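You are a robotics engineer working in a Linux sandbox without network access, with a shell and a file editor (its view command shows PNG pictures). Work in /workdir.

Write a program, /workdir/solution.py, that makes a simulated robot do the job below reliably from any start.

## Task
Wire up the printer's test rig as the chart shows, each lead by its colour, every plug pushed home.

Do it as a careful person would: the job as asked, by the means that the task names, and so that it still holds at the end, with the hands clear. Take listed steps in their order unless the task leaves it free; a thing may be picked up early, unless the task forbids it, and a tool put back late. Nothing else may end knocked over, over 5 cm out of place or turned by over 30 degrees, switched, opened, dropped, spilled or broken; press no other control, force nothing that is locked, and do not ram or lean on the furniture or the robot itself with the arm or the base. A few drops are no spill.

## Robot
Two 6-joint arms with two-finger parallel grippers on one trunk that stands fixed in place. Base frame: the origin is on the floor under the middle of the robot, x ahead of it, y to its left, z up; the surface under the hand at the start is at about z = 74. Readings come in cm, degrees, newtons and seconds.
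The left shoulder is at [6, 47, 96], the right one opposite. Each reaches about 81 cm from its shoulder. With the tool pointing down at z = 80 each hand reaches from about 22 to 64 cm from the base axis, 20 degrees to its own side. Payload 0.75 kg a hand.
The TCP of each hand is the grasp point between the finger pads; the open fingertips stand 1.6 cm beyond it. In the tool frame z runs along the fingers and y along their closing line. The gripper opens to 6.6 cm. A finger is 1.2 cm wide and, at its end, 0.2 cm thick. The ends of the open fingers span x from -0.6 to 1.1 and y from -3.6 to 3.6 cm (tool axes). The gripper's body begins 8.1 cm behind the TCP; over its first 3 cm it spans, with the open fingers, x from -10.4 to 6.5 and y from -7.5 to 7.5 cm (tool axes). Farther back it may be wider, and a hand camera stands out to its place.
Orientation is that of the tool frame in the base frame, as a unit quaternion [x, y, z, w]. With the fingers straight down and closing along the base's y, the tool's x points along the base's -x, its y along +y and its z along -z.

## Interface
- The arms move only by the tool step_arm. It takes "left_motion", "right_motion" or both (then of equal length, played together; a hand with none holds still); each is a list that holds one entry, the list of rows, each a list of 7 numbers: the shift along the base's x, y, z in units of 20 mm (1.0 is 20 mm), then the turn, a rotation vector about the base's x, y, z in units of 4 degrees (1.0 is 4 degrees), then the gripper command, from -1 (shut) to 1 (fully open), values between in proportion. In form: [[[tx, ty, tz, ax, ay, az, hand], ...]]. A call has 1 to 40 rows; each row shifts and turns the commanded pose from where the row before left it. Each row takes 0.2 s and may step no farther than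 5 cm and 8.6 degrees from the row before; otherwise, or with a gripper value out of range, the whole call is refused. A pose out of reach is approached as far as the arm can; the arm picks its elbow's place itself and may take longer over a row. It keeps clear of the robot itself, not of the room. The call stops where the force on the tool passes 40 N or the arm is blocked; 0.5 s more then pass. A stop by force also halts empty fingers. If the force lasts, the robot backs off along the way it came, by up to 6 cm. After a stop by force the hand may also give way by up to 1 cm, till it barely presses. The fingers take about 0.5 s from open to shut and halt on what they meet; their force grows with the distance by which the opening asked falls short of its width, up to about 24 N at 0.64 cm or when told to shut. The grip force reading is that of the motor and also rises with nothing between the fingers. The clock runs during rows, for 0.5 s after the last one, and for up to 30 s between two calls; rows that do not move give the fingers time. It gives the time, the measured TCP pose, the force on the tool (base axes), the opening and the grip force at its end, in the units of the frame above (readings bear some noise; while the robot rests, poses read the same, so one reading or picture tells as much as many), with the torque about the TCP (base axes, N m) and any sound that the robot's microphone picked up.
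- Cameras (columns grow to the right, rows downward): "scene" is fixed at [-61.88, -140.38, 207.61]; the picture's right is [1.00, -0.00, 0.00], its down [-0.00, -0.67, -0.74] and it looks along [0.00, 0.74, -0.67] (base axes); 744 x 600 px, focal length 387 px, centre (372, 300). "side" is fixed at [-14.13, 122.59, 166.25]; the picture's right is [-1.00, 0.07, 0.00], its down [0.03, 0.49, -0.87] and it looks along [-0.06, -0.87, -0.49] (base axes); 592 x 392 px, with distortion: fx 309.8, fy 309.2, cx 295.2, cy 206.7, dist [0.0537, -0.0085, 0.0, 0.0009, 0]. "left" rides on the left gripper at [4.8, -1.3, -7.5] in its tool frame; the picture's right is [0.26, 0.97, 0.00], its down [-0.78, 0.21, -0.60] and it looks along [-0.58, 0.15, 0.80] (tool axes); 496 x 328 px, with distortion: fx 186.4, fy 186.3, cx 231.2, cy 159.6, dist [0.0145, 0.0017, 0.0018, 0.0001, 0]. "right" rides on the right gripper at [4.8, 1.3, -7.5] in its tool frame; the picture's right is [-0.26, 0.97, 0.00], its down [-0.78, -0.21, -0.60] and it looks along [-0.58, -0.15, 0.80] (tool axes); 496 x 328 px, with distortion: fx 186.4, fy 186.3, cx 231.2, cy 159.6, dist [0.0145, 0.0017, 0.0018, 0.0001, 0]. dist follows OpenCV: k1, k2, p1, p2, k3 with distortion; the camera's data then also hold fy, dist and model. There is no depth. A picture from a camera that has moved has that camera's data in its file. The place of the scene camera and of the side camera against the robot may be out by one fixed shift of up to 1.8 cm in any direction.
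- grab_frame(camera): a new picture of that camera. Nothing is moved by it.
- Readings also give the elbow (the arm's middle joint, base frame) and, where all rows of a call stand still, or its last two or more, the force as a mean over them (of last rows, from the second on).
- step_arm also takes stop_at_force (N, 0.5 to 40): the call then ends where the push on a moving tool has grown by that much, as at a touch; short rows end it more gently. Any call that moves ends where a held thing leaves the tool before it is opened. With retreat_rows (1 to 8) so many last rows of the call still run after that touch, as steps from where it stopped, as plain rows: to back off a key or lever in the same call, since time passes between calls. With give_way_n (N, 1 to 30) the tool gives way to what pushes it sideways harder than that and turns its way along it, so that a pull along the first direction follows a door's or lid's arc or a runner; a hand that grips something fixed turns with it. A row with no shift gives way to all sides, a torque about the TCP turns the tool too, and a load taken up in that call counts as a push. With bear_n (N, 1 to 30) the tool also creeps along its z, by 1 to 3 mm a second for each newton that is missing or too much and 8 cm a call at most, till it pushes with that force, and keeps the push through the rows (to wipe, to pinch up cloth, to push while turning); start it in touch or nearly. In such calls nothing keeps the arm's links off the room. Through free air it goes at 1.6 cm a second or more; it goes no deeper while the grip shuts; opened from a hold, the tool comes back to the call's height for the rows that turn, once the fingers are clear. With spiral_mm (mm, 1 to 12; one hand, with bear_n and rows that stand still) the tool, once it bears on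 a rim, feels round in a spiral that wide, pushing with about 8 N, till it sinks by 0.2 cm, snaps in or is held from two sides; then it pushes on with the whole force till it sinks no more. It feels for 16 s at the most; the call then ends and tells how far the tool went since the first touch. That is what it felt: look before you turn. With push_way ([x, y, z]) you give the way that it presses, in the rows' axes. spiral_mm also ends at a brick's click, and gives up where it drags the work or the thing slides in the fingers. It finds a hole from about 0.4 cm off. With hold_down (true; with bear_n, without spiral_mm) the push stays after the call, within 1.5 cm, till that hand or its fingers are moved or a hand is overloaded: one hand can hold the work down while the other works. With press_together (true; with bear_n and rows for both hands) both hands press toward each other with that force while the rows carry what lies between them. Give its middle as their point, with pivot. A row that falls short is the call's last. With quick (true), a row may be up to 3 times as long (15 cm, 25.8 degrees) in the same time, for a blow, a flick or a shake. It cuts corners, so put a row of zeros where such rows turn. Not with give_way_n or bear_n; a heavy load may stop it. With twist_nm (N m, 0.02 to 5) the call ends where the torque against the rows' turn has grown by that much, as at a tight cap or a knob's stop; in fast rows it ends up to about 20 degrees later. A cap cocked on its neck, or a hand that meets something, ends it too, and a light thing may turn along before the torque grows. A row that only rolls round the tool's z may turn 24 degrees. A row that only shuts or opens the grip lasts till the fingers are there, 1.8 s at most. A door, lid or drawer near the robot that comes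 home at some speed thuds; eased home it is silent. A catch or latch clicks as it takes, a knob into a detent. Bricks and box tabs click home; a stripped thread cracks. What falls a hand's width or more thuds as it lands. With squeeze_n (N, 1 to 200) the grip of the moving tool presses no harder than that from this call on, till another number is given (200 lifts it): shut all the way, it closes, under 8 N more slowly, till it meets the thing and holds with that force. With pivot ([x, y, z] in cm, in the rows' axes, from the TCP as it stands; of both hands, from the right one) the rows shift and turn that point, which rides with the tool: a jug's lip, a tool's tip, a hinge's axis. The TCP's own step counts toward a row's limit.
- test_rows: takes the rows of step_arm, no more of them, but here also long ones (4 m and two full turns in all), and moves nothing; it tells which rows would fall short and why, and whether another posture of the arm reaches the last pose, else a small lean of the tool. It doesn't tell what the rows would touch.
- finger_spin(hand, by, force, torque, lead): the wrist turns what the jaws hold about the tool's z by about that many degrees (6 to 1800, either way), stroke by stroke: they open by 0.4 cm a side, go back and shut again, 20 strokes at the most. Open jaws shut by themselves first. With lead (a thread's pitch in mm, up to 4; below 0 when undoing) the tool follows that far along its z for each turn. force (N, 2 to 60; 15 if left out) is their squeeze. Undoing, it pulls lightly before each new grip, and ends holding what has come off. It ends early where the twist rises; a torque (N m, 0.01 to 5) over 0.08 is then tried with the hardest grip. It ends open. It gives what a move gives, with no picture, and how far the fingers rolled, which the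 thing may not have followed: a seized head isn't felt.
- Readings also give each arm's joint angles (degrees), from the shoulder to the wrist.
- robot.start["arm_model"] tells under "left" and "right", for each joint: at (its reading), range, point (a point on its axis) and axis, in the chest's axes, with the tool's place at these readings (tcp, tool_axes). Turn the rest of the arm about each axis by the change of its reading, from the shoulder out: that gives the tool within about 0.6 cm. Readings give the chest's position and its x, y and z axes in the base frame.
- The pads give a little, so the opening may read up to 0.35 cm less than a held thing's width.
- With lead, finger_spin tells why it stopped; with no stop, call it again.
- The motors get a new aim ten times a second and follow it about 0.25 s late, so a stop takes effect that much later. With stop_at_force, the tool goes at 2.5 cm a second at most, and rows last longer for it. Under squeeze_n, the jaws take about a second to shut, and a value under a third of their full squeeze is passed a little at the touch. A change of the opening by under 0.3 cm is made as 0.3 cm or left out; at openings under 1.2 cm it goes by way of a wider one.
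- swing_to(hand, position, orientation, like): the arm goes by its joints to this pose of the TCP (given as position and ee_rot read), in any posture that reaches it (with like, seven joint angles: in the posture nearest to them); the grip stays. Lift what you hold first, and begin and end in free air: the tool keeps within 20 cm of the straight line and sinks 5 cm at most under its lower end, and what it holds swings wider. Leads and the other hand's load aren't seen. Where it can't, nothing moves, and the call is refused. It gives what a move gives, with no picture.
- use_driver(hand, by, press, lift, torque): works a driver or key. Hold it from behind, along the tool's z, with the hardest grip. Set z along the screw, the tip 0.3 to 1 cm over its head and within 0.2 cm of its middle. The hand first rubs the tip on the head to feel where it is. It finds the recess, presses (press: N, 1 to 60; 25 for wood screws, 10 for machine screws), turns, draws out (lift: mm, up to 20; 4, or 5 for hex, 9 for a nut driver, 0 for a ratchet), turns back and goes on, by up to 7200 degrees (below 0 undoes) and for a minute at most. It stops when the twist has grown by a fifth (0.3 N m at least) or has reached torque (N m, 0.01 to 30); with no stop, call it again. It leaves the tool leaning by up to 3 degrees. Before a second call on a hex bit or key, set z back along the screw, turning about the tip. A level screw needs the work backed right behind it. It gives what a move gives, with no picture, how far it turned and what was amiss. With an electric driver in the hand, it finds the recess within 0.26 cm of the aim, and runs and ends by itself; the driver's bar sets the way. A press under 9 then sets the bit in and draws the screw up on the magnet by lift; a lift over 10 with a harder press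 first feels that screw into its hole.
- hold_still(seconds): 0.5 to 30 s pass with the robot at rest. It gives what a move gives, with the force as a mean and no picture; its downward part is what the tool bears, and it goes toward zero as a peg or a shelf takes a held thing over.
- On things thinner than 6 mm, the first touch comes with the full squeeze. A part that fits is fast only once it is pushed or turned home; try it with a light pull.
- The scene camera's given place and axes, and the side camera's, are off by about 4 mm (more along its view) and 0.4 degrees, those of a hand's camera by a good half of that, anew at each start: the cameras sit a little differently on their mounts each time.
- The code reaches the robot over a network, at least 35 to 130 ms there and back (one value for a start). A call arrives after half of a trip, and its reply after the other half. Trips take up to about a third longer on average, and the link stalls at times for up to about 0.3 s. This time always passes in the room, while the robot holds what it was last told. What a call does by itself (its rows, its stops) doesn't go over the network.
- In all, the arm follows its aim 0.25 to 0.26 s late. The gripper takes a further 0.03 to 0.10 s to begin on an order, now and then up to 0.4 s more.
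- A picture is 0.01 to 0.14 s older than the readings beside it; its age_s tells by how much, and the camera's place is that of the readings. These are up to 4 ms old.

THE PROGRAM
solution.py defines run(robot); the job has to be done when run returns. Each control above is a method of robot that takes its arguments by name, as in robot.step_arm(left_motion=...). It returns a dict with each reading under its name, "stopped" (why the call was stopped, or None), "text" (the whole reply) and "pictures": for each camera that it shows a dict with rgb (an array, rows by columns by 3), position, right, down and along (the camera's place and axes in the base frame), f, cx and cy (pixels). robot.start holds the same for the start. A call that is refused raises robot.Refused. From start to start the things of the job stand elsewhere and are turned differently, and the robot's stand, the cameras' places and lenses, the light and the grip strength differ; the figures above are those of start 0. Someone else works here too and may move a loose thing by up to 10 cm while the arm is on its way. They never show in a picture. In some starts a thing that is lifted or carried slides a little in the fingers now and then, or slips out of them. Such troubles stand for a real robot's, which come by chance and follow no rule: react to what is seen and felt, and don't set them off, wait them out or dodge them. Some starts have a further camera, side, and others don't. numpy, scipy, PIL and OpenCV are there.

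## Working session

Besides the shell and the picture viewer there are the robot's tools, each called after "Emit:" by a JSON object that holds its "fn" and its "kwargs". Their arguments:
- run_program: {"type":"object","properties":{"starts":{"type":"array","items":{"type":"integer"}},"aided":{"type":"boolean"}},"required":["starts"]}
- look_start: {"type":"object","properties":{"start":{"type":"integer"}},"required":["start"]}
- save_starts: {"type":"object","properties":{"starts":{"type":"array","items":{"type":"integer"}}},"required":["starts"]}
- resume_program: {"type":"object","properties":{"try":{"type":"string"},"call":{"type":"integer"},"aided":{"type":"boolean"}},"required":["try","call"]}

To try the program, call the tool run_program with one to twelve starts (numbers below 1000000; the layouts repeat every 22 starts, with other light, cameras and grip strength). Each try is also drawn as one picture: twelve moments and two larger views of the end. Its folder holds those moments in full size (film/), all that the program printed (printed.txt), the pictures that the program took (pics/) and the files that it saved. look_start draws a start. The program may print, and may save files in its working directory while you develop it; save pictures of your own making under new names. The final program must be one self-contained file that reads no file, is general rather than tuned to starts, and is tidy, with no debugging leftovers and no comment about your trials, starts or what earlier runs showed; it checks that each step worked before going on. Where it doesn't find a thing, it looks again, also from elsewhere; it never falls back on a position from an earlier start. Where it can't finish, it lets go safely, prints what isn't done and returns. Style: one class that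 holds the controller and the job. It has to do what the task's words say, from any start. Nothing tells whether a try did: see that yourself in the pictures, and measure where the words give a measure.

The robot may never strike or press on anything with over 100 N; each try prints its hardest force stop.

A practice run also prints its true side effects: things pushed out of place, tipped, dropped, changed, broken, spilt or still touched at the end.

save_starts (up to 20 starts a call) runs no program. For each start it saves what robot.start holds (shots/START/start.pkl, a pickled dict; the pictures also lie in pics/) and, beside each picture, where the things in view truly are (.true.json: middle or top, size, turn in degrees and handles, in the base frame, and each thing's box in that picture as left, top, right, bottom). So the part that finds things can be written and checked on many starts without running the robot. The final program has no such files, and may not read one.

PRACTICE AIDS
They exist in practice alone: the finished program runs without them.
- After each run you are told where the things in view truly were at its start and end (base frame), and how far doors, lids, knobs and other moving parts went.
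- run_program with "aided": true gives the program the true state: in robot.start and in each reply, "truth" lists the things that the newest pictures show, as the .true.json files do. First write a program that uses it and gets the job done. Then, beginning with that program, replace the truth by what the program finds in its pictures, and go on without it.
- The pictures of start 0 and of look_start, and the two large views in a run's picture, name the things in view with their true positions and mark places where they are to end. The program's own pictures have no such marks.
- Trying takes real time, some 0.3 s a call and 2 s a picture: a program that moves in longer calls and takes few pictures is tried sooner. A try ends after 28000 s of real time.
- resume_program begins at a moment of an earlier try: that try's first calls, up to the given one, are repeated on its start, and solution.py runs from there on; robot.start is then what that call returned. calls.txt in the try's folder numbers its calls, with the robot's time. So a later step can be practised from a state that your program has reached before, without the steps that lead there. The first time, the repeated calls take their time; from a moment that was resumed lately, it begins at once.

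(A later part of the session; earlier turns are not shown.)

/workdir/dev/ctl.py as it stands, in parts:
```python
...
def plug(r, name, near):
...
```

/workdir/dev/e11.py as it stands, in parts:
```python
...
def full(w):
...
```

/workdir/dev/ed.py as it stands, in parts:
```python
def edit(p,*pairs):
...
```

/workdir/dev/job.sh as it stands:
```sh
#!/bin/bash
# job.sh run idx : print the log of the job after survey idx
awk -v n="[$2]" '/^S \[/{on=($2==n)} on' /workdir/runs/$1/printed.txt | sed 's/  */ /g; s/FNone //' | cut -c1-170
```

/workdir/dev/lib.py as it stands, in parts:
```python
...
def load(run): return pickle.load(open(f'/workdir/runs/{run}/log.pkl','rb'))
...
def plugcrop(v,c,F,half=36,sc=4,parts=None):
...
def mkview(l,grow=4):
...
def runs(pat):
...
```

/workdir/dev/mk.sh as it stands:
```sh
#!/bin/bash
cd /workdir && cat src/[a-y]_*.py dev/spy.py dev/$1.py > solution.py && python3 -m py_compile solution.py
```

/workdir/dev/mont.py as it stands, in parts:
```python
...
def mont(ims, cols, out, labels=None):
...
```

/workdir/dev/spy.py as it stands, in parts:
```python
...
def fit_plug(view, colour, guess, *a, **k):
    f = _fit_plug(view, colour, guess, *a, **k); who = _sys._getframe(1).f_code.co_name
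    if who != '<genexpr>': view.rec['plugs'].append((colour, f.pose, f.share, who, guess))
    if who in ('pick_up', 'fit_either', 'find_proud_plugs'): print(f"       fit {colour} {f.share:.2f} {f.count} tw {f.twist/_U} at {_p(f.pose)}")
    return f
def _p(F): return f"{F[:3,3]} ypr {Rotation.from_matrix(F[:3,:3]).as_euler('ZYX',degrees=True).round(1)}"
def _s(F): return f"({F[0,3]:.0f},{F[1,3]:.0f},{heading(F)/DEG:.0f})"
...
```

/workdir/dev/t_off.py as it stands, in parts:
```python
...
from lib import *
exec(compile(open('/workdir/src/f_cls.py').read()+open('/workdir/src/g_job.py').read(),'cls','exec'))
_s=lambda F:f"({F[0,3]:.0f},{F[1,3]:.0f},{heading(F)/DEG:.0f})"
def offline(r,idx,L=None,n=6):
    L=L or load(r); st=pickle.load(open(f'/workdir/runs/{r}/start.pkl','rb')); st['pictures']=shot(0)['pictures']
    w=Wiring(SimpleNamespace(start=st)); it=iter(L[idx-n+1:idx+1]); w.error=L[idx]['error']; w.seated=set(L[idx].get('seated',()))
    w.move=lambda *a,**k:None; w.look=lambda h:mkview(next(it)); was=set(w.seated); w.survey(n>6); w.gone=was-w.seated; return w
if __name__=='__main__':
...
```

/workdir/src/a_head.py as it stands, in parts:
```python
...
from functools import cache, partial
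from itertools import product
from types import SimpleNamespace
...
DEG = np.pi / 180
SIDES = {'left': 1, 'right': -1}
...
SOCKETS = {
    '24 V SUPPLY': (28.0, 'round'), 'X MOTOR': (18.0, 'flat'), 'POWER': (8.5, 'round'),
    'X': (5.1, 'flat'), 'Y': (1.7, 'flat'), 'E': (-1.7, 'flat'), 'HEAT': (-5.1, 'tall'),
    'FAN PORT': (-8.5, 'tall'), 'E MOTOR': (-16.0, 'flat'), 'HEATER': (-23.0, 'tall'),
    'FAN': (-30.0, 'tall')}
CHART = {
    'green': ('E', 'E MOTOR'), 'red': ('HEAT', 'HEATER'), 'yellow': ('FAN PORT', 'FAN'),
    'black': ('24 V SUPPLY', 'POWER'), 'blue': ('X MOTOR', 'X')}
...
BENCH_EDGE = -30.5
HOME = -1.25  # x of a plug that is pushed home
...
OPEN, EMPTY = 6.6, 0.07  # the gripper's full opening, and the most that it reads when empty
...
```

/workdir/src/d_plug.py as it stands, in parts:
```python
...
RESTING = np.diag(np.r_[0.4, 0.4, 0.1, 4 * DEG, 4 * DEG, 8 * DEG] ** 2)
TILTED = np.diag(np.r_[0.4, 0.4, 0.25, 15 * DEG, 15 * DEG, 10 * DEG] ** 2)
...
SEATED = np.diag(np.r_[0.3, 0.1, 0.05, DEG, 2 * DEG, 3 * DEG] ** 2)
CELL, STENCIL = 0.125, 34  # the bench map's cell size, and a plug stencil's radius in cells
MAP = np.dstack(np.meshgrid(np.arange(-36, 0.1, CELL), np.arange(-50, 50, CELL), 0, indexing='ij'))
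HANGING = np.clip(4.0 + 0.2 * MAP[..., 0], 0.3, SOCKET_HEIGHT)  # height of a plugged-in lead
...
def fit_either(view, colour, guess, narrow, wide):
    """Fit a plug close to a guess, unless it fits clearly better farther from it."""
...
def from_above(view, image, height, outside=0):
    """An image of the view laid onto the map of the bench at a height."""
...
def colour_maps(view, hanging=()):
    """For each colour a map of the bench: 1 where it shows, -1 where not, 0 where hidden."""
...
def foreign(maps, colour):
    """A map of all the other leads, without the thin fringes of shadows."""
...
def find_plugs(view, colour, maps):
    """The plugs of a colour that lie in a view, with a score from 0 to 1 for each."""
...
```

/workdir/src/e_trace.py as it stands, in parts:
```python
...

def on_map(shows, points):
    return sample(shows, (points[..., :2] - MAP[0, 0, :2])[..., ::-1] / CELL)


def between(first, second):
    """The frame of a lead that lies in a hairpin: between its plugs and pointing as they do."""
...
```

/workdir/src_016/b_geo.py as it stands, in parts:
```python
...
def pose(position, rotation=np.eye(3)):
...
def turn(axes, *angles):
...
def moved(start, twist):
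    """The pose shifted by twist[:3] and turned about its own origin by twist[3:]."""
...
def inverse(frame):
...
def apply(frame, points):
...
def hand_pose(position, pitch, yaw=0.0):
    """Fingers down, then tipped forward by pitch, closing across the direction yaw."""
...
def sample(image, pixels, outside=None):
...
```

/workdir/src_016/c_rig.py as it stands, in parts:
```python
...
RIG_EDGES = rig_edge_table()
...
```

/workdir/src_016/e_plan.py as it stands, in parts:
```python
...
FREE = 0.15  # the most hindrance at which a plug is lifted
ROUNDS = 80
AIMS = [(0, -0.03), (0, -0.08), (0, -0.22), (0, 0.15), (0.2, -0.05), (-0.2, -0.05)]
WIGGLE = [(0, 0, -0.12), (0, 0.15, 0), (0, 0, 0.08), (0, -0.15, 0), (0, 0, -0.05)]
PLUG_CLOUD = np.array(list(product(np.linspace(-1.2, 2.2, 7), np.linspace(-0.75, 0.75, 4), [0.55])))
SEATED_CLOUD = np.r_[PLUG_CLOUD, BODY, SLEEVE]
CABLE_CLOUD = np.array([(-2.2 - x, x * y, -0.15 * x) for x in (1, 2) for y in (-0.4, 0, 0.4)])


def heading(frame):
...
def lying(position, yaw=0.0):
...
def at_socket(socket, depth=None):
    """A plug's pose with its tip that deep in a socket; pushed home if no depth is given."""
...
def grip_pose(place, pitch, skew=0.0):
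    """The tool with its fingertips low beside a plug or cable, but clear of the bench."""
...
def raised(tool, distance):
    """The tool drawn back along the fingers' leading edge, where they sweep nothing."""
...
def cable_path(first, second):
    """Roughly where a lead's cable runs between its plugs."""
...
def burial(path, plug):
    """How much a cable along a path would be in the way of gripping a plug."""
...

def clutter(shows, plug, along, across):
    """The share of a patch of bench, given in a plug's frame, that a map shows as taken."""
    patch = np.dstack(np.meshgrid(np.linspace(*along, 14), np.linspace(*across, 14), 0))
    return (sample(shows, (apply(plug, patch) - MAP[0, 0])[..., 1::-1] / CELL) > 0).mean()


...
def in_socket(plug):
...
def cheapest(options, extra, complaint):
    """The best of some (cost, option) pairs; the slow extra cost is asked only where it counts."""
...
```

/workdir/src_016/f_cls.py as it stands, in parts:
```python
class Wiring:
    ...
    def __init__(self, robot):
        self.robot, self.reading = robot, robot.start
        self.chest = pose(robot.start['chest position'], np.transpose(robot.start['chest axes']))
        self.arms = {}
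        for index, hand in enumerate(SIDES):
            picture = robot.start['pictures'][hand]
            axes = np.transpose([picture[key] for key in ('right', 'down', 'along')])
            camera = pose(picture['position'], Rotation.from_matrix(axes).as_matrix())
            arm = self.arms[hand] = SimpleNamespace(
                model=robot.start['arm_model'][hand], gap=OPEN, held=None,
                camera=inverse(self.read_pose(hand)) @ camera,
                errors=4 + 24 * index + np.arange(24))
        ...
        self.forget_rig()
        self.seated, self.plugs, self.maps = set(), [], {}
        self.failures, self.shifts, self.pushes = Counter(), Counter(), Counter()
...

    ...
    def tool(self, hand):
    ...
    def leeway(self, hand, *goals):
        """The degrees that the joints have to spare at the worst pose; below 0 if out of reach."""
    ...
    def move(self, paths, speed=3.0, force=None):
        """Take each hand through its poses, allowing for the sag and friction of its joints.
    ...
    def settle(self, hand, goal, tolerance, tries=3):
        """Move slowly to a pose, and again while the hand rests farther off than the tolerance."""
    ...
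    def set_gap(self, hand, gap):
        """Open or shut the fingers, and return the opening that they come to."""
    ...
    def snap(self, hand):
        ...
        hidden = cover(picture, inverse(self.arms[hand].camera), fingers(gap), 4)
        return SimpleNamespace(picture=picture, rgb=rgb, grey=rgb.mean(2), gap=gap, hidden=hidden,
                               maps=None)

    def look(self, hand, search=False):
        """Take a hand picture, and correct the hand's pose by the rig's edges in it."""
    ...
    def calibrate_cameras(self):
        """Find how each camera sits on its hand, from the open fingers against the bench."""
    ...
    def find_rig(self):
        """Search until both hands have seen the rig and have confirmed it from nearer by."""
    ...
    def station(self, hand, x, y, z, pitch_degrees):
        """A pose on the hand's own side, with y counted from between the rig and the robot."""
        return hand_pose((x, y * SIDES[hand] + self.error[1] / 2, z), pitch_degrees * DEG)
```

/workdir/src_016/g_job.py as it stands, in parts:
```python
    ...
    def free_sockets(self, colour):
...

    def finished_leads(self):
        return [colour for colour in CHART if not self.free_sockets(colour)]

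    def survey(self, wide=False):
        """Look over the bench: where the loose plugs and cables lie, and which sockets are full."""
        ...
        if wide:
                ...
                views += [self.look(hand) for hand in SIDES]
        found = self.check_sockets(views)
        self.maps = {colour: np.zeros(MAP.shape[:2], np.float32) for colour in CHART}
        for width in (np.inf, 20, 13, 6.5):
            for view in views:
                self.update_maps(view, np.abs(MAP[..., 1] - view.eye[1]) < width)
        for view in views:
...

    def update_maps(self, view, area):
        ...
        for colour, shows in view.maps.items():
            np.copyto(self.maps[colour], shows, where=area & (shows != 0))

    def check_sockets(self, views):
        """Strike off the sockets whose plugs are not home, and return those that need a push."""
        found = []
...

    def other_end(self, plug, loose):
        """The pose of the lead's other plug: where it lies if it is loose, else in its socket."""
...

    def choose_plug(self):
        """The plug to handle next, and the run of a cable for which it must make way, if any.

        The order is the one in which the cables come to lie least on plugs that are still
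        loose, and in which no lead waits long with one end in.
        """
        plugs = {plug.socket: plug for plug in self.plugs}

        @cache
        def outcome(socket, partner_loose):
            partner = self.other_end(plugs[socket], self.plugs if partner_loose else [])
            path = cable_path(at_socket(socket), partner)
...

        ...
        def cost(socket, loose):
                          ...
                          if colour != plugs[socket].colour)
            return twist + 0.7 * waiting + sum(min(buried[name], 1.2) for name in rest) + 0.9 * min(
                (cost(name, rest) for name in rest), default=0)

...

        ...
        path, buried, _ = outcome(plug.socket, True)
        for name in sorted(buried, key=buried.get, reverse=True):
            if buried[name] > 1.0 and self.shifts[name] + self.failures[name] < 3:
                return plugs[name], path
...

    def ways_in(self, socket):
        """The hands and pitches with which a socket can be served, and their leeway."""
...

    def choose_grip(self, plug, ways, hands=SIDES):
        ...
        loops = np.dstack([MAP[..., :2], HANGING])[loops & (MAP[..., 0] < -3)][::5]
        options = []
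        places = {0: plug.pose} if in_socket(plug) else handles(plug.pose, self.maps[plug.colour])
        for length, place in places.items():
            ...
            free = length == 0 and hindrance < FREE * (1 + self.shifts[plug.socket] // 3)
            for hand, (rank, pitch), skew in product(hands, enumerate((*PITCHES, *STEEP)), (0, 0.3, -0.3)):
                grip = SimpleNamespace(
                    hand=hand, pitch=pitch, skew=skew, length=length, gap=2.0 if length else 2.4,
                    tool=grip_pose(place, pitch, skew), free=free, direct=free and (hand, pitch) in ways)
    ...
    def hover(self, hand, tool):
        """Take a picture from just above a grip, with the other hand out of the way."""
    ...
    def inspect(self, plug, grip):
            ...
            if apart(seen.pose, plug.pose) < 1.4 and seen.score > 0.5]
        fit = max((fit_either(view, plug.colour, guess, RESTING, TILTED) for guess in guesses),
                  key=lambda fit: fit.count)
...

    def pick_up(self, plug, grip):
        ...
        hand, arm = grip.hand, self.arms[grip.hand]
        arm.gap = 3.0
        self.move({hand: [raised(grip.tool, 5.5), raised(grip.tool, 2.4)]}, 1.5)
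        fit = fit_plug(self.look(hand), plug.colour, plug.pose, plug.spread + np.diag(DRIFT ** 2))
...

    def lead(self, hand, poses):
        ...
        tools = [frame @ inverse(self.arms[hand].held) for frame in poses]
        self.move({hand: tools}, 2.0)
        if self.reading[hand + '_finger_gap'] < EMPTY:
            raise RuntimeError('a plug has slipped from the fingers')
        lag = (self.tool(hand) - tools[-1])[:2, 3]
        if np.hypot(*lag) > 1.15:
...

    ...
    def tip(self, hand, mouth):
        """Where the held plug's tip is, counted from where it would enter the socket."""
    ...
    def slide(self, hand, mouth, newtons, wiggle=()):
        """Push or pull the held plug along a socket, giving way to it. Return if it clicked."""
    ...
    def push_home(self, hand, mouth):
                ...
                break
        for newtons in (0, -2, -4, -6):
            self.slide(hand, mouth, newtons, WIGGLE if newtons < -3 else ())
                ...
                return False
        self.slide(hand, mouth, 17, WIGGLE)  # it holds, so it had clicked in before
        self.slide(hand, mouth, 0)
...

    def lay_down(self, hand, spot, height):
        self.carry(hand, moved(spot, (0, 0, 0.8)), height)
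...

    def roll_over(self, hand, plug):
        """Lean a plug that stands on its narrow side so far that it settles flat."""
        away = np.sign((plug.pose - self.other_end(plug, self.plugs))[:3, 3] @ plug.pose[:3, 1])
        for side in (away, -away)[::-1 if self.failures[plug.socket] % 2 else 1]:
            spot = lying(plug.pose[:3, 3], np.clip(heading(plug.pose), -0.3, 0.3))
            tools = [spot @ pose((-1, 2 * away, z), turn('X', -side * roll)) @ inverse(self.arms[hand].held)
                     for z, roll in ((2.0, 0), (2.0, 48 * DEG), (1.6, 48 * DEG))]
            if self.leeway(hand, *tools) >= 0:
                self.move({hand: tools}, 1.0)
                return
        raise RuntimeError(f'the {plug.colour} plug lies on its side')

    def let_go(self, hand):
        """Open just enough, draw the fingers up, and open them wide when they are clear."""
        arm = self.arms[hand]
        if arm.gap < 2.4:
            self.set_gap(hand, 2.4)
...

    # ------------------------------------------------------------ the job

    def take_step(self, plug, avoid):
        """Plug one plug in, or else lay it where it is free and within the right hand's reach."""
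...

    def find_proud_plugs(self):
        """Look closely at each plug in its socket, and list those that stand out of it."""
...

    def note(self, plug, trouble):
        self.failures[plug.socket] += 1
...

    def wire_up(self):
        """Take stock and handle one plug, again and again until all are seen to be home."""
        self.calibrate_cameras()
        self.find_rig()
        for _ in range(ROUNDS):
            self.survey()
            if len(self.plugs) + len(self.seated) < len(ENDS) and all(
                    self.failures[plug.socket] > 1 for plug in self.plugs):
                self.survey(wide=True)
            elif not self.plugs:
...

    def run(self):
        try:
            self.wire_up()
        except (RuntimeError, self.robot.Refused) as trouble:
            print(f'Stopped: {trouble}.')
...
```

View /workdir/v/a.png

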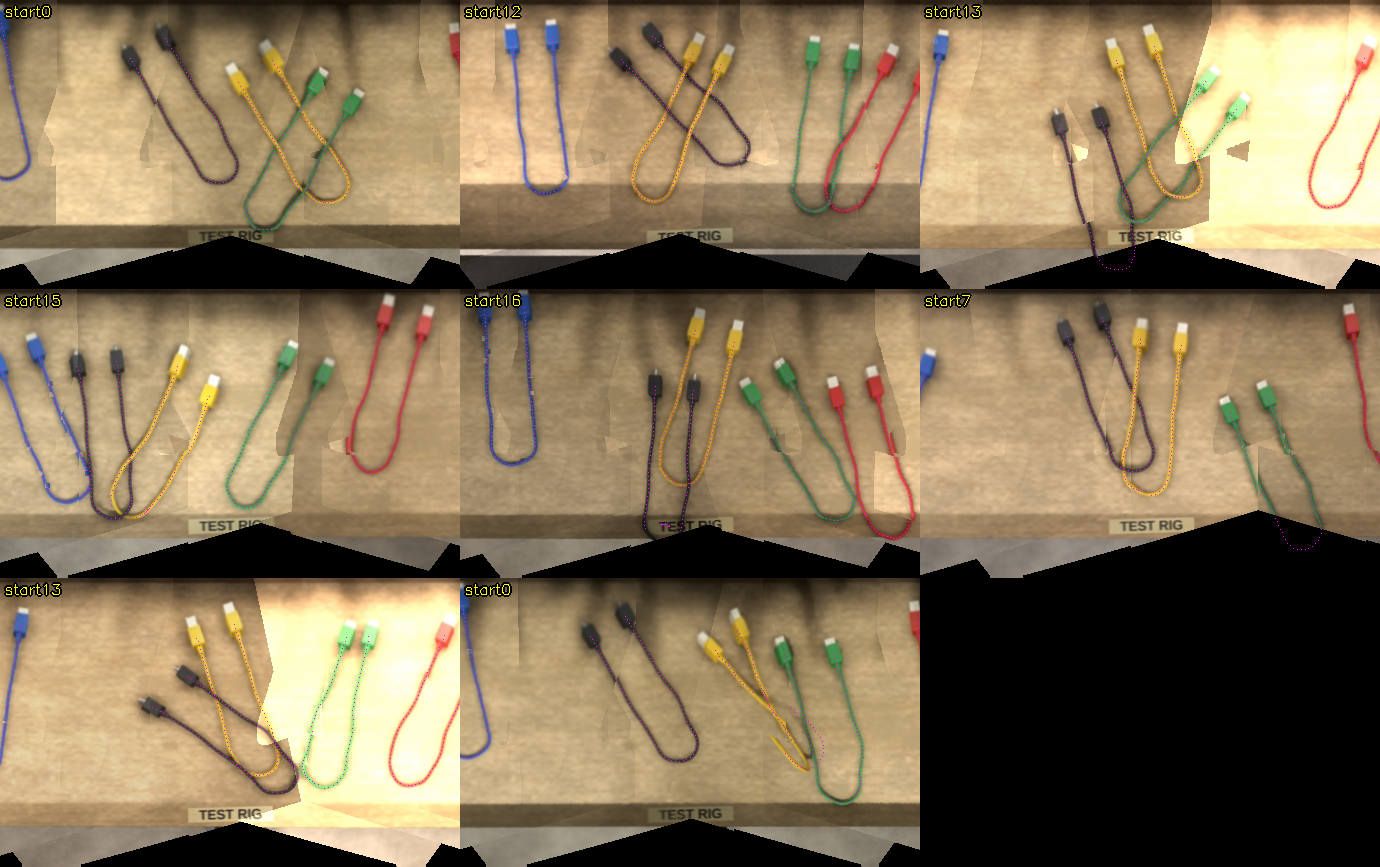

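```bash
cd /workdir/dev; for a in "21 131" "27 77" "27 111" "24 115"; do set -- $a; echo "== $a"; ./job.sh 016_start$1 $2 | grep -E "^(J|P)|fit|settle|gap 0|Setb" | cut -c1-125; done; grep -B2 "out of the .* hand" ../runs/016_*/printed.txt | sed 's/  */ /g; s/.*printed.txt.//' | cut -c1-22 | tr '\n' ' ' | cut -c1-700; python3 - <<'E'
from lib import *
ims=[]
for r,i in (('016_start21',133),('016_start27',79),('016_start27',113),('016_start24',117)):
    l=load(r)[i]; v=mkview(l); ims.append(plugcrop(v,'black',l['plugs'][-1][1],55,3))
mont(ims,4,'/workdir/v/a.png',list('abcd'))
E
```

```text
== 21 131
J bla(-8,16,36)>24VSUPPLY
 fit black 0.55 36 tw [-0.05 -0.06 0.08 0.75 -1.72 0.43] at [-8.24 16.28 0.67] ypr [36.3 -1.6 -0.5]
 fit black 0.74 43 tw [-0.38 -0.44 0.87 -9.25 17.84 0.06] at [-8.56 15.91 1.46] ypr [36.5 20.1 3. ]
 fit black 0.44 29 tw [-0.09 -0.29 0.15 0.89 0.57 -2.31] at [-8.24 16.14 0.74] ypr [33.2 0.6 0.9]
 fit black 0.53 35 tw [-0.22 -0.28 0.41 4.95 14.3 1.88] at [-8.37 16.15 1.01] ypr [38.4 9.1 12.5]
P l25
 fit black 0.60 42 tw [ 0.19 0.13 -0.04 2.27 -0.34 0.61] at [-8.37 16.04 1.42] ypr [37.7 18.5 4.7]
 settle err [ 0.07 0.1 -0.03] [ 0. -0.1 -0.1] f [-1.6, 1.8, 2.0] g 2.38 
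 settle err [ 0.03 -0.01 -0.01] [-0. -0.1 0.1] f [0.6, 0.3, 3.8] g 2.38 
 gap 0.0 0.0
Setback: the fingers missed the black plug.
== 27 77
J bla(-7,10,28)>POWER
 fit black 0.61 38 tw [-0.04 0. 0.02 -2.51 1.43 0.6 ] at [-6.77 10.48 0.62] ypr [28.8 2.5 -1.4]
 fit black 0.82 47 tw [-0.48 -0.41 0.81 -8. 17.14 1.07] at [-7.21 10.07 1.41] ypr [29.5 18.9 1.4]
 fit black 0.62 37 tw [-0.01 -0.04 0.04 -2.14 2.14 0.04] at [-6.77 10.47 0.63] ypr [28.8 3.6 -1.4]
 fit black 0.86 49 tw [-0.45 -0.44 0.82 -7.98 17.14 0.54] at [-7.21 10.07 1.41] ypr [29.6 19.6 0.9]
P l25
 fit black 0.61 41 tw [ 0.18 -0.04 0.09 -1.85 -1.04 -0.2 ] at [-7.03 10.04 1.51] ypr [28.6 19.6 -1.4]
 settle err [-0.04 0.06 -0.1 ] [0.1 0.3 0.6] f [-9.4, 8.1, 2.2] g 2.39 
 settle err [ 0.04 -0.03 0.02] [-0. -0.2 -0. ] f [1.6, -0.8, 2.3] g 2.39 
 gap 0.0 0.0
Setback: the fingers missed the black plug.
== 27 111
J bla(-8,16,35)>24VSUPPLY
 fit black 0.65 42 tw [-0.04 0.01 0.02 -1.59 0.14 -0.02] at [-8.34 16.1 0.61] ypr [35.2 1.3 -1.2]
 fit black 0.75 46 tw [-0.42 -0.47 0.85 -9.88 16.18 -0.28] at [-8.73 15.62 1.44] ypr [35.2 19.2 1.3]
 fit black 0.65 46 tw [-0.09 -0.06 0.15 -4.71 -4.83 0.08] at [-8.45 15.83 0.78] ypr [32.3 -2.5 -9.7]
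 fit black 0.68 44 tw [ -0.24 -0.2 0.55 -11.14 3.36 1.1 ] at [-8.6 15.69 1.19] ypr [ 32.6 7.9 -10.8]
P l25
 fit black 0.53 34 tw [-0.06 -0.02 0.12 -2.1 2.8 0.52] at [-8.51 15.81 0.9 ] ypr [ 32.8 1. -10. ]
 settle err [-0.2 0.23 -0.3 ] [0.4 0.3 0.2] f [1.3, -1.2, 2.6] g 2.39 
 settle err [-0.06 0.11 -0.16] [ 0.1 0.2 -0. ] f [-1.2, -0.8, -4.3] g 2.39 
 settle err [ 0.21 -0.33 1.01] [-0.6 -1. -0.1] f [-9.4, 6.9, 10.4] g 2.45 
Setback: the fingers came down on something.
== 24 115
J bla(-6,17,21)>24VSUPPLY
 fit black 0.98 61 tw [-0. 0.01 -0.01 -2.29 -0.15 -0.3 ] at [-5.87 16.99 0.59] ypr [21.2 1.1 -1.8]
 fit black 0.95 61 tw [ 0. -0. -0. -1. 0.13 0.05] at [-5.88 16.99 0.59] ypr [21.1 1. -2.2]
P l20
 fit black 0.97 63 tw [ 0.01 0.01 0. 0.62 -0.28 0.24] at [-5.87 17. 0.59] ypr [21.4 0.6 -1.3]
 settle err [-0.17 0.26 -0.18] [ 0.4 0.6 -0. ] f [2.1, -1.3, 2.2] g 2.4 
 settle err [ 0.01 -0.08 0.01] [ 0.1 -0.3 0.4] f [-1.5, 2.6, -1.3] g 2.4 
 settle err [ 0.22 -0.44 1.05] [-0.9 -1.1 -0. ] f [-2.4, -0.3, 14.8] g 2.4 
Setback: the fingers came down on something.
 let_go F0.0 err [-0.1  let_go F0.0 err [-0.1 Setback: a pose is out --  let_go F0.0 err [-0.0  let_go F0.0 err [ 0.0 Setback: a pose is out --  let_go F0.0 err [-0.0  let_go F0.0 err [-0.1 Setback: a pose is out --  let_go F0.0 err [-0.2  let_go F0.0 err [-0.0 Setback: a pose is out --  gap 2.4 2.37  let_go F0.0 err [-1.6 Setback: a pose is out --  let_go F0.0 err [ 0.1  let_go F0.0 err [ 0.3 Setback: a pose is out 
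```

View /workdir/v/a.png

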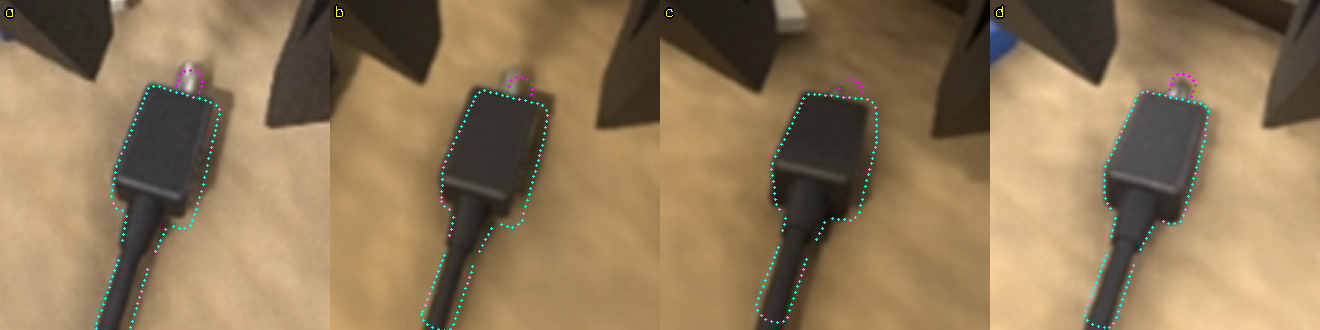

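```bash
cd /workdir/dev; python3 - <<'E'
from ed import *
edit('src/d_plug.py',("np.arange(-36, 0.1, CELL)","np.arange(BENCH_EDGE, 0.1, CELL)"))
open('/workdir/src/e_trace.py','w').write('''

# ---------------------------------------------------------------- leads that lie across each other

def hairpin(left, right):
    """The frame of a loose lead: between its plugs, and pointing as they do."""
    return lying((left + right)[:2, 3] / 2, heading(left + right))


def trace(shows, left, right):
    """Points about 0.5 cm apart along a loose lead, drawn to where a map shows its cable."""
    angles = np.linspace(0, np.pi, 17)
    bend = np.c_[-16.8 - 2.5 * np.sin(angles), 2.5 * np.cos(angles), 0 * angles]
    bend = apply(hairpin(left, right), bend)
    path = np.r_[np.linspace(left[:3, 3], bend[0], 34), bend[1:-1],
                 np.linspace(bend[-1], right[:3, 3], 34)][:, :2]
    for reach, smoothing in ((2.2, 3.0), (0.7, 1.5)):
        path[2:-2] = cv2.blur(path, (1, 5))[2:-2]
        normals = np.gradient(path, axis=0)[:, ::-1] * (1, -1)
        normals /= np.hypot(*normals.T)[:, None]
        offsets = np.arange(-reach, reach + 0.01, 0.05)
        grid = path[:, None] + normals[:, None] * offsets[:, None]
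        score = cv2.GaussianBlur(np.maximum(on_map(shows, grid), 0), (0, 0), 4, sigmaY=smoothing)
        path = grid[np.arange(len(path)), (score - 0.02 * offsets ** 2).argmax(1)]
    return path


def meetings(first, second):
    """The indices along two paths at which they cross."""
    first, second = first @ (1, 1j), second @ (1, 1j)
    along, across, gap = np.diff(first)[:, None], np.diff(second), second[:-1] - first[:-1, None]
    shares = [(gap.conj() * way).imag / ((along.conj() * across).imag + 1e-9)
              for way in (across, along)]
    return np.argwhere((np.floor(shares) == 0).all(0))


def interruption(photo, path, index):
    """How much a cable's colour at a point differs from that before and after it."""
    tints = on_map(photo, cv2.resize(path[max(index - 4, 0):index + 6], (2, 40))[None])[0]
    return np.min([np.linalg.norm(tints[12:28] - side.mean(0), axis=1)
                   for side in (tints[:8], tints[-8:])], 0).max()


def underpasses(photo, paths):
    """For each crossing of two leads: the lower one, the upper one and the index on the lower."""
    return [(lower, upper, i) for lower, upper in permutations(paths, 2)
            for i, k in meetings(paths[lower], paths[upper])
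            if interruption(photo, paths[lower], i) > 1.5 * interruption(photo, paths[upper], k) + 0.2]


def destination(colour):
    return np.mean([SOCKETS[socket][0] for socket in CHART[colour]])


def parting(first, second):
    """How far apart two leads are to end; what ties them together does harm if that is far."""
    return abs(destination(first) - destination(second))
''')
edit('src/a_head.py',("import product","import permutations, product"))
edit('src/e_plan.py',
 ('''def clutter(shows''','''def on_map(shows, points):
    return sample(shows, (points[..., :2] - MAP[0, 0, :2])[..., ::-1] / CELL, 0)


def clutter(shows'''),
 ("(sample(shows, (apply(plug, patch) - MAP[0, 0])[..., 1::-1] / CELL) > 0)","(on_map(shows, apply(plug, patch)) > 0)"),
 ("ROUNDS = 80\n",'''ROUNDS = 80
# Sweeps of the cameras over the bench: x, the places in y, height and pitch in degrees.
FRONT, BENDS = (-17, (6, 18.5, 31), 15, 5), (-19, (31, 18.5, 6), 11.5, -28)
OUTSKIRTS = [(-24, (10, 25, 40), 15, 5), (-12, (38, 25, 12), 15, 5)]
# A lead's bend on its way up and down again: how far toward the plugs, and how high.
HOIST, LOWER = [(0, 5), (-1, 11), (3, 18), (9, 25)], [(14, 24), (18, 19), (13, 16), (8, 13), (3, 8), (0, 0.4)]
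'''))
edit('src/f_cls.py',
 ("self.seated, self.plugs, self.maps = set(), [], {}","self.seated, self.plugs, self.maps, self.underpasses = set(), [], {}, []\n        self.photo = np.zeros(MAP.shape, np.float32)"))
edit('src/g_job.py',
 (("    def survey(","        found = self.check_sockets"),'''    def survey(self, *further_sweeps):
        """Look over the bench: where the loose plugs and cables lie, and which sockets are full."""
        views = []
        for x, ys, z, pitch in (*further_sweeps, FRONT):
            for pair in zip(ys, ys[::-1]):
                self.move({hand: [self.station(hand, x, y, z, pitch)] for hand, y in zip(SIDES, pair)})
                views += [self.look(hand) for hand in SIDES]
'''),
 ("found = self.check_sockets(views)","found = self.check_sockets(views[-6:])"),
 ('''        for view in views:
            maps = colour_maps(view)''','''        for view in views:
            maps = colour_maps(view) if self.finished_leads() else view.maps'''),
 ('''where=area & (shows != 0))
''','''where=area & (shows != 0))
        seen = area & (view.maps['red'] != 0)
        self.photo[seen] = from_above(view, np.log(view.rgb + 8), 0.6, None)[seen]
'''),
 ('''            return twist + 0.7 * waiting + sum(''','''            towed = sum(bool(rest & set(CHART[upper])) for upper in riders[plugs[socket].colour])
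            return twist + 0.7 * waiting + 3 * towed + sum('''),
 ('''        plugs = {plug.socket: plug for plug in self.plugs}

''','''        plugs = {plug.socket: plug for plug in self.plugs}
        riders = {colour: {upper for lower, upper, _ in self.underpasses
                           if lower == colour and parting(lower, upper) > 15} for colour in CHART}

'''),
 ('''        loose, and in which no lead waits long with one end in.''','''        loose, no lead tows another one away, and none waits long with one end in.'''),
 ('''        for name in sorted(buried, key=buried.get, reverse=True):
            if buried[name] > 1.0 and self.shifts[name] + self.failures[name] < 3:''','''        for name in sorted(buried, key=buried.get, reverse=True):
            if buried[name] > 1.0 and self.tries(name) < 3 and plug.colour not in riders[plugs[name].colour]:'''),
 ('''    def other_end(''','''    def tries(self, socket):
        return self.shifts[socket] + self.failures[socket]

    def other_end('''),
 ("gap=2.0 if length else 2.4,","gap=gap,"),
 ('''            for hand, (rank, pitch), skew''','''            gap = 2.0 if length else 2.4 if clutter(others, place, (-1.5, 1.5), (-2.2, 2.2)) else 2.8
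            for hand, (rank, pitch), skew'''),
 ('''        options = []
        places =''','''        options, others = [], foreign(self.maps, plug.colour)
        places ='''),
 ("        arm.gap = 3.0\n","        arm.gap = 3.2\n"),
 ('''        fit = max((fit_either(view, plug.colour, guess, RESTING, TILTED) for guess in guesses),''','''        # A black plug and its shadow together look like a tilted plug.
        wide = TILTED if plug.colour != 'black' or self.failures[plug.socket] % 2 else RESTING
        fit = max((fit_either(view, plug.colour, guess, RESTING, wide) for guess in guesses),'''),
 ('''        self.move({hand: tools}, 2.0)
        if self.reading[hand + '_finger_gap'] < EMPTY:
            raise RuntimeError('a plug has slipped from the fingers')
''','''        tools = [tool for tool in tools if self.leeway(hand, tool) >= 0] or [self.tool(hand)]
        self.move({hand: tools}, 2.0)
        if self.reading[hand + '_finger_gap'] < EMPTY:
            raise RuntimeError('a plug has slipped from the fingers')
'''),
 (("        for side in (away, -away)","    def let_go"),'''        spot = lying(plug.pose[:3, 3], np.clip(heading(plug.pose), -0.3, 0.3))
        sides = (away, -away)[::-1 if self.shifts[plug.socket] % 2 else 1]
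        for roll, side in product((48 * DEG, 30 * DEG, 0), sides):
            tools = [spot @ pose((-1, 3 * away, z), turn('X', -side * angle)) @ inverse(self.arms[hand].held)
                     for z, angle in ((2.0, 0), (2.0, roll), (1.6, roll))]
            if self.leeway(hand, *tools) >= 0:
                self.shifts[plug.socket] += 1
                self.move({hand: tools}, 1.0)
                return
        raise RuntimeError(f'the {plug.colour} plug lies on its side')

'''),
 ('''    # ------------------------------------------------------------ the job
''','''    # ------------------------------------------------------------ untangling

    def choose_bend(self, paths, colours, chance):
        """The lead to lift out, and a grip near its middle and far from what lies on it."""
        options = []
        for colour in colours:
            path, others = paths[colour], foreign(self.maps, colour)
            frame = hairpin(*self.loose_ends(colour))
            for offset, way, hand in product(range(-5, 6), (1, -1), SIDES):
                index = len(path) // 2 + offset
                along = way * (path[index + 2] - path[index - 2])
                place = lying(path[index], np.arctan2(along[1], along[0]))
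                cost = (0.1 * abs(offset) + 10 * clutter(others, place, (-0.9, 0.9), (-1.3, 1.3))
                        - 4 * clutter(self.maps[colour], place, (-1, 1), (-0.1, 0.1))
                        + sum(3 * np.exp(-abs(index - at) / 10)
                              for lower, _, at in self.underpasses if lower == colour)
                        + 0.05 * abs(heading(place)) + chance * self.random.random()
                        - 0.002 * SIDES[hand] * (place[1, 3] - self.error[1]))
                if place[0, 3] > BENCH_EDGE:
                    options.append((cost, SimpleNamespace(
                        colour=colour, hand=hand, frame=frame, tool=grip_pose(place, 0))))
        return cheapest(options, lambda grip: self.arc(grip, grip.frame, [(0, 0)] + HOIST)[1],
                        'the hooked leads cannot be got at')

    def arc(self, grip, frame, steps):
        """Tool poses for the held bend of a lead that lies in a frame, and their cost in reach."""
        tools = [frame @ pose((x, 0, z)) @ inverse(grip.frame) @ grip.tool for x, z in steps]
        return tools, 0 if self.leeway(grip.hand, *tools) > 1 else np.inf

    def choose_lane(self, grip):
        """A clear strip of bench for a whole lead, if possible toward its sockets."""
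        others, options = foreign(self.maps, grip.colour), []
        for x, y, yaw in product((-8, -10), range(-30, 31), np.arange(-0.6, 0.61, 0.15)):
            lane = lying((x, y), yaw)
            cost = (30 * clutter(others, lane, (-20, 3), (-4, 4)) + 0.5 * abs(yaw)
                    + 30 * clutter(others, lane, (-4, 3), (-5, 5))
                    + 0.02 * abs(y - grip.frame[1, 3]) + 0.03 * abs(y - destination(grip.colour)))
            if abs(apply(lane, (-19, 0, 0))[1]) < 32:
                options.append((cost, lane))
        return cheapest(options, lambda lane: self.arc(grip, lane, LOWER)[1],
                        f'there is no place to lay the {grip.colour} lead')

    def lift_out(self, grip, lane):
        """Hoist a lead by its middle, so that all else slides off its ends, and lay it down."""
        hand = grip.hand
        try:
            self.hover(hand, grip.tool)
            self.arms[hand].gap = 2.4
            self.settle(hand, moved(grip.tool, (0, 0, 1.5)), (0.25, 0.25, 0.3))
            self.move({hand: [moved(grip.tool, (0, 0, -0.45))]}, 1.0, 0.0)
            if self.set_gap(hand, 0.0) < EMPTY:
                raise RuntimeError(f'the fingers missed the {grip.colour} lead')
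            self.move({hand: self.arc(grip, grip.frame, HOIST)[0]}, 1.0)
            if self.reading[hand + '_finger_gap'] < EMPTY:
                raise RuntimeError(f'the {grip.colour} lead has slipped from the fingers')
            self.move({hand: self.arc(grip, lane, LOWER)[0]}, 0.7)
        finally:
            self.let_go(hand)

    def untangle(self):
        """Part the leads that are hooked into each other and belong in different places."""
        for attempt in range(5):
            self.survey(BENDS)
            paths = {colour: trace(self.maps[colour], *ends) for colour in CHART
                     if len(ends := self.loose_ends(colour)) == 2}
            self.underpasses = underpasses(self.photo, paths)
            pairs = {(lower, upper) for lower, upper, _ in self.underpasses}
            hooked = sorted({pair[0] for pair in pairs if pair[::-1] in pairs and parting(*pair) > 8})
            if not hooked or attempt == 4:
                return
            try:
                grip = self.choose_bend(paths, hooked, 0.5 * attempt)
                self.lift_out(grip, self.choose_lane(grip))
            except RuntimeError as trouble:
                print(f'Setback: {trouble}.')

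    # ------------------------------------------------------------ the job
'''),
 ('''    def finished_leads(self):''','''    def loose_ends(self, colour):
        return [plug.pose for plug in self.plugs if plug.colour == colour]

    def finished_leads(self):'''),
 ('''        self.find_rig()
        for _''','''        self.find_rig()
        self.untangle()
        for _'''),
 ("self.survey(wide=True)","self.survey(*OUTSKIRTS)"))
edit('dev/spy.py',("    def roll_over(",'''    def choose_bend(s, paths, colours, chance):
        g = super().choose_bend(paths, colours, chance); print('P HOIST', g.colour, g.hand[0], _s(g.tool)); return g
    def lift_out(s, g, lane): print('P lane' + _s(lane)); return super().lift_out(g, lane)
    def roll_over('''),
 ("def _p(F)",'''_under = underpasses
def underpasses(*a):
    r = _under(*a); print('P X', *[f'{u[:3]}/{l[:3]}{i // 2}' for l, u, i in r]); return r
ROUNDS = 32
def _p(F)'''))
edit('dev/t_off.py',("w.survey(n>6)","w.survey(*{6:[],12:[BENDS],18:OUTSKIRTS}[n])"))
E
cat > t_un.py <<'E'
from t_off import *
for r in runs('017*'):
    L=load(r); L=L[:4]+L[10:16]+L[4:10]; t=time.time(); w=offline(r,15,L,12)
    paths={c:trace(w.maps[c],*e) for c in CHART if len(e:=w.loose_ends(c))==2}; w.underpasses=underpasses(w.photo,paths)
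    pairs={(l,u) for l,u,_ in w.underpasses}; hooked=sorted({p[0] for p in pairs if p[::-1] in pairs and parting(*p)>8}); s=''
    if hooked: g=w.choose_bend(paths,hooked,0); s=f'{g.colour} {g.hand} {_s(g.tool)} lane {_s(w.choose_lane(g))}'
    else: p,av=w.choose_plug(); s=f'first {p.colour} {p.socket} {av is not None}'
    print(r[4:],len(w.plugs),*[f'{u[:3]}/{l[:3]}{i//2}' for l,u,i in w.underpasses],s,'| reach',round(min(w.leeway(h,w.station(h,x,y,z,p)) for h in SIDES for x,ys,z,p in [BENDS] for y in ys)),round(time.time()-t))
for r in ('016_start35','016_start37'):
    L=load(r); print(r,[(t['centre'],t['yaw']) for t in L[-1]['truth'] if t['name']=='black plug'])
    for lift in (0,1.3,2.6):
        F=[]
        for l in L[-24:]:
            v=mkview(l); v.to_camera=v.to_camera@pose((0,0,lift)); v.eye=v.eye-(0,0,lift); F+=find_plugs(v,'black',colour_maps(v))
        print(lift,*[f'{_s(p.pose)}{p.score*100:.0f}' for p in sorted(F,key=lambda p:-p.score) if abs(p.pose[1,3])<24][:5])
E
python3 t_un.py
```

```text
Traceback (most recent call last):
  File "/workdir/dev/t_un.py", line 6, in <module>
    if hooked: g=w.choose_bend(paths,hooked,0); s=f'{g.colour} {g.hand} {_s(g.tool)} lane {_s(w.choose_lane(g))}'
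                                                                         ^^
NameError: name '_s' is not defined. Did you mean: 's'?
```

```bash
cd /workdir/dev; sed -i '1a from t_off import _s' t_un.py; python3 t_un.py
```

```text
start0 10 yel/gre9 gre/yel15 gre/yel28 gre/yel34 green right (-29,-5,102) lane (-8,-13,26) | reach 10 4
start12 10 red/gre30 gre/red19 bla/yel7 yel/bla12 yel/bla31 yel/bla34 yellow left (-24,6,-123) lane (-10,28,0) | reach 10 4
start13 10 yel/gre27 yel/gre32 bla/gre16 gre/yel31 gre/bla27 yellow left (-25,-3,-100) lane (-10,2,34) | reach 10 4
start15 10 bla/yel18 yel/bla28 black left (-28,16,-125) lane (-10,15,-17) | reach 10 3
start16 10 bla/yel21 first blue X False | reach 10 4
start7 10 bla/yel16 yel/bla30 black left (-23,1,109) lane (-8,18,0) | reach -1 3
016_start35 [([52.2, 30.0, 77.4], -89.0), ([50.1, 0.4, 75.9], -100.0)]
0 (-3,6,-11)43
1.3 (-4,6,-13)37 (-2,5,-12)36 (-5,5,171)35
2.6 (-3,16,66)45 (-4,-2,-10)45 (-5,6,-13)41 (-3,16,73)40 (-3,10,74)37
016_start37 [([52.2, 34.8, 77.4], -83.0), ([43.3, -1.0, 75.7], 108.0)]
0 (-9,-8,-98)45 (-9,-7,-96)40 (-3,18,3)37 (-5,5,176)34 (-3,5,2)30
1.3 (-9,-8,-84)40 (-4,18,3)35 (-4,5,-1)33 (-5,5,-177)29 (-3,5,1)27
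2.6 (-2,9,93)34 (-3,1,-73)33 (-3,10,73)33 (-7,5,-176)32 (-3,16,71)30
```

```bash
cd /workdir/dev; python3 - <<'E'
from ed import *
edit('src/f_cls.py',
 ("        return hand_pose((x, y * SIDES[hand] + self.error[1] / 2, z), pitch_degrees * DEG)",
  '''        poses = [hand_pose((x, out * SIDES[hand] + self.error[1] / 2, z), pitch_degrees * DEG)
                 for out in np.linspace(y, 20, 12)]
        return next((tool for tool in poses if self.leeway(hand, tool) > 1), poses[-1])'''))
edit('src/g_job.py',
 (("        others, options = foreign(self.maps, grip.colour), []","            if abs(apply(lane, (-19"),'''        others, options = foreign(self.maps, grip.colour), []
        rivals = [plug.pose[:3, 3] for plug in self.plugs if plug.colour != grip.colour]
        for x, y, yaw in product((-8, -10), range(-30, 31), np.arange(-0.6, 0.61, 0.15)):
            lane = lying((x, y), yaw)
            outside = (np.abs(apply(inverse(lane), rivals)[:, :2] + (8, 0)) - (11, 2.5)).max(1)
            cost = (15 * clutter(others, lane, (-20, 3), (-4, 4))
                    + 30 * clutter(others, lane, (-4, 3), (-5, 5))
                    + np.interp(outside, (1.5, 4), (3, 0)).sum() + 0.5 * abs(yaw)
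                    + 0.03 * abs(y - grip.frame[1, 3]) + 0.05 * abs(y - destination(grip.colour)))
'''),
 ("    def choose_bend(self, paths, colours, chance):","    def choose_bend(self, paths, hooks, chance):"),
 ("        for colour in colours:\n","        for colour, count in sorted(hooks.items()):\n"),
 ("+ 0.05 * abs(heading(place)) + chance","+ 0.05 * abs(heading(place)) - 2 * count + chance"),
 (("            hooked = sorted(","                self.lift_out("),'''            hooks = Counter(pair[0] for pair in pairs if pair[::-1] in pairs and parting(*pair) > 8)
            if not hooks or attempt == 4:
                return
            try:
                grip = self.choose_bend(paths, hooks, 0.5 * attempt)
'''),
 (("        for newtons in (0, -2, -4, -6):","        self.slide(hand, mouth, 17, WIGGLE)"),'''        if self.draw_out(hand, mouth, 6):
            return False
'''),
 ('''    def lay_down(self''','''    def draw_out(self, hand, mouth, hardest):
        """Pull the held plug from a socket with up to so many newtons. Return if it came."""
        for newtons in range(0, hardest + 1, 2):
            self.slide(hand, mouth, -newtons, WIGGLE if newtons > 3 else ())
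            if self.tip(hand, mouth)[0] < 0.3:
                self.move({hand: [moved(mouth, (-2.4, 0, 0)) @ inverse(self.arms[hand].held)]}, 1.0, 0.0)
                return True
        return False

    def lay_down(self'''),
 ('''            self.shifts[plug.socket] += 1
            if self.reading[hand''','''            self.shifts[plug.socket] += 1
            if in_socket(plug) and avoid is not None:
                self.seated.discard(plug.socket)
                if not self.draw_out(hand, at_socket(plug.socket, 0), 20):
                    raise RuntimeError(f'the {plug.colour} plug does not come out again')
            if self.reading[hand'''),
 ('''    def ways_in(self''','''    def choose_blocker(self, plug):
        """The seated plug whose cable is most in the way of a loose plug, if one is."""
        def obstruction(other):
            return burial(cable_path(other.pose, self.other_end(other, self.plugs))[:15], plug.pose)

        return max((other for other in self.seated_plugs() if obstruction(other) > 0.3),
                   key=obstruction, default=None)

    def ways_in(self'''),
 ('''    def loose_ends(self''','''    def seated_plugs(self):
        return [SimpleNamespace(colour=colour, socket=socket, pose=at_socket(socket), score=1.0)
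                for colour, socket in ENDS if socket in self.seated]

    def loose_ends(self'''),
 (("    def find_proud_plugs","    def note("),'''    def find_proud_plug(self):
        """Look closely at each plug in its socket, and return the first that stands out of it."""
        for plug in sorted(self.seated_plugs(), key=lambda plug: plug.pose[1, 3]):
            ways = self.ways_in(plug.socket)
            hand, pitch = max(ways, key=ways.get)
            view = self.hover(hand, raised(grip_pose(plug.pose, pitch), 1.5))
            plug.pose = fit_plug(view, plug.colour, plug.pose, SEATED).pose
            if HOME - plug.pose[0, 3] > 0.12 + 0.05 * min(self.pushes[plug.socket], 2):
                self.pushes[plug.socket] += 1
                self.seated.remove(plug.socket)
                return plug
        return None

'''),
 (("    def wire_up","    def run("),'''    def next_step(self):
        """Take stock. Return the plug to handle, if any, and what to lay it clear of, if so."""
        self.survey()
        if len(self.seated) == len(ENDS):
            return self.find_proud_plug(), None
        if len(self.plugs) + len(self.seated) < len(ENDS) and all(
                self.failures[plug.socket] > 1 for plug in self.plugs):
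            self.survey(*OUTSKIRTS)
        if not self.plugs:  # a hidden plug is drawn into the open by the lead's other end
            return next((plug for plug in self.seated_plugs() if self.free_sockets(plug.colour)
                         and self.tries(plug.socket) < 7), None), RIG_EDGES[:, :2] - (7.5, 0)
        plug, avoid = self.choose_plug()
        if self.tries(plug.socket) > 4 and (blocker := self.choose_blocker(plug)):
            self.shifts[plug.socket] = self.failures[plug.socket] = 0
            return blocker, cable_path(plug.pose, self.other_end(plug, self.plugs))
        return plug, avoid

    def wire_up(self):
        """Handle one plug after another until all are seen to be home."""
        for _ in range(ROUNDS):
            plug, avoid = self.next_step()
            if plug is None:
                break
            try:
                self.take_step(plug, avoid)
            except RuntimeError as trouble:
                self.note(plug, trouble)
        else:
            self.survey()
        self.move({hand: [self.station(hand, -17, 25, 18, 5)] for hand in SIDES})

'''),
 ('''            self.wire_up()
''','''            self.calibrate_cameras()
            self.find_rig()
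            self.untangle()
            self.wire_up()
'''))
edit('dev/spy.py',("'find_proud_plugs'","'find_proud_plug'"))
E
sed -i '/^for r in (.016/,$d' t_un.py; cat >> t_un.py <<'E'
    print('   ',w.error[:2].round(),[(h[0],x,y,round((w.station(h,x,y,z,p)[1,3]-w.error[1]/2)*SIDES[h])) for x,ys,z,p in [FRONT,BENDS,*OUTSKIRTS,(-17,(33,),15,5)] for y in ys for h in SIDES if abs((w.station(h,x,y,z,p)[1,3]-w.error[1]/2)*SIDES[h]-y)>.1])
E
python3 t_un.py; ./mk.sh e9
```

```text
Traceback (most recent call last):
  File "/workdir/dev/t_un.py", line 7, in <module>
    if hooked: g=w.choose_bend(paths,hooked,0); s=f'{g.colour} {g.hand} {_s(g.tool)} lane {_s(w.choose_lane(g))}'
                 ~~~~~~~~~~~~~^^^^^^^^^^^^^^^^
  File "cls", line 632, in choose_bend
AttributeError: 'list' object has no attribute 'items'
```

```bash
cd /workdir/dev; sed -i 's/hooked=sorted({\(.*\)>8})/hooked=Counter(\1>8)/' t_un.py; python3 t_un.py
```

```text
start0 10 yel/gre9 gre/yel15 gre/yel28 gre/yel34 green right (-29,-5,102) lane (-8,-13,26) | reach 10 4
    [-3. -2.] []
start12 10 red/gre30 gre/red19 bla/yel7 yel/bla12 yel/bla31 yel/bla34 yellow left (-24,6,-123) lane (-8,29,0) | reach 10 5
    [2. 3.] []
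start13 10 yel/gre27 yel/gre32 bla/gre16 gre/yel31 gre/bla27 green left (-27,3,-135) lane (-8,15,-26) | reach 10 5
    [-3. -2.] []
start15 10 bla/yel18 yel/bla28 black left (-28,16,-125) lane (-10,15,-17) | reach 10 4
    [-3. -7.] []
start16 10 bla/yel21 first blue X False | reach 10 3
    [-3. -2.] []
start7 10 bla/yel16 yel/bla30 black left (-23,1,109) lane (-8,18,0) | reach 5 3
    [ -3. -12.] [('r', -19, 6, 7)]
```

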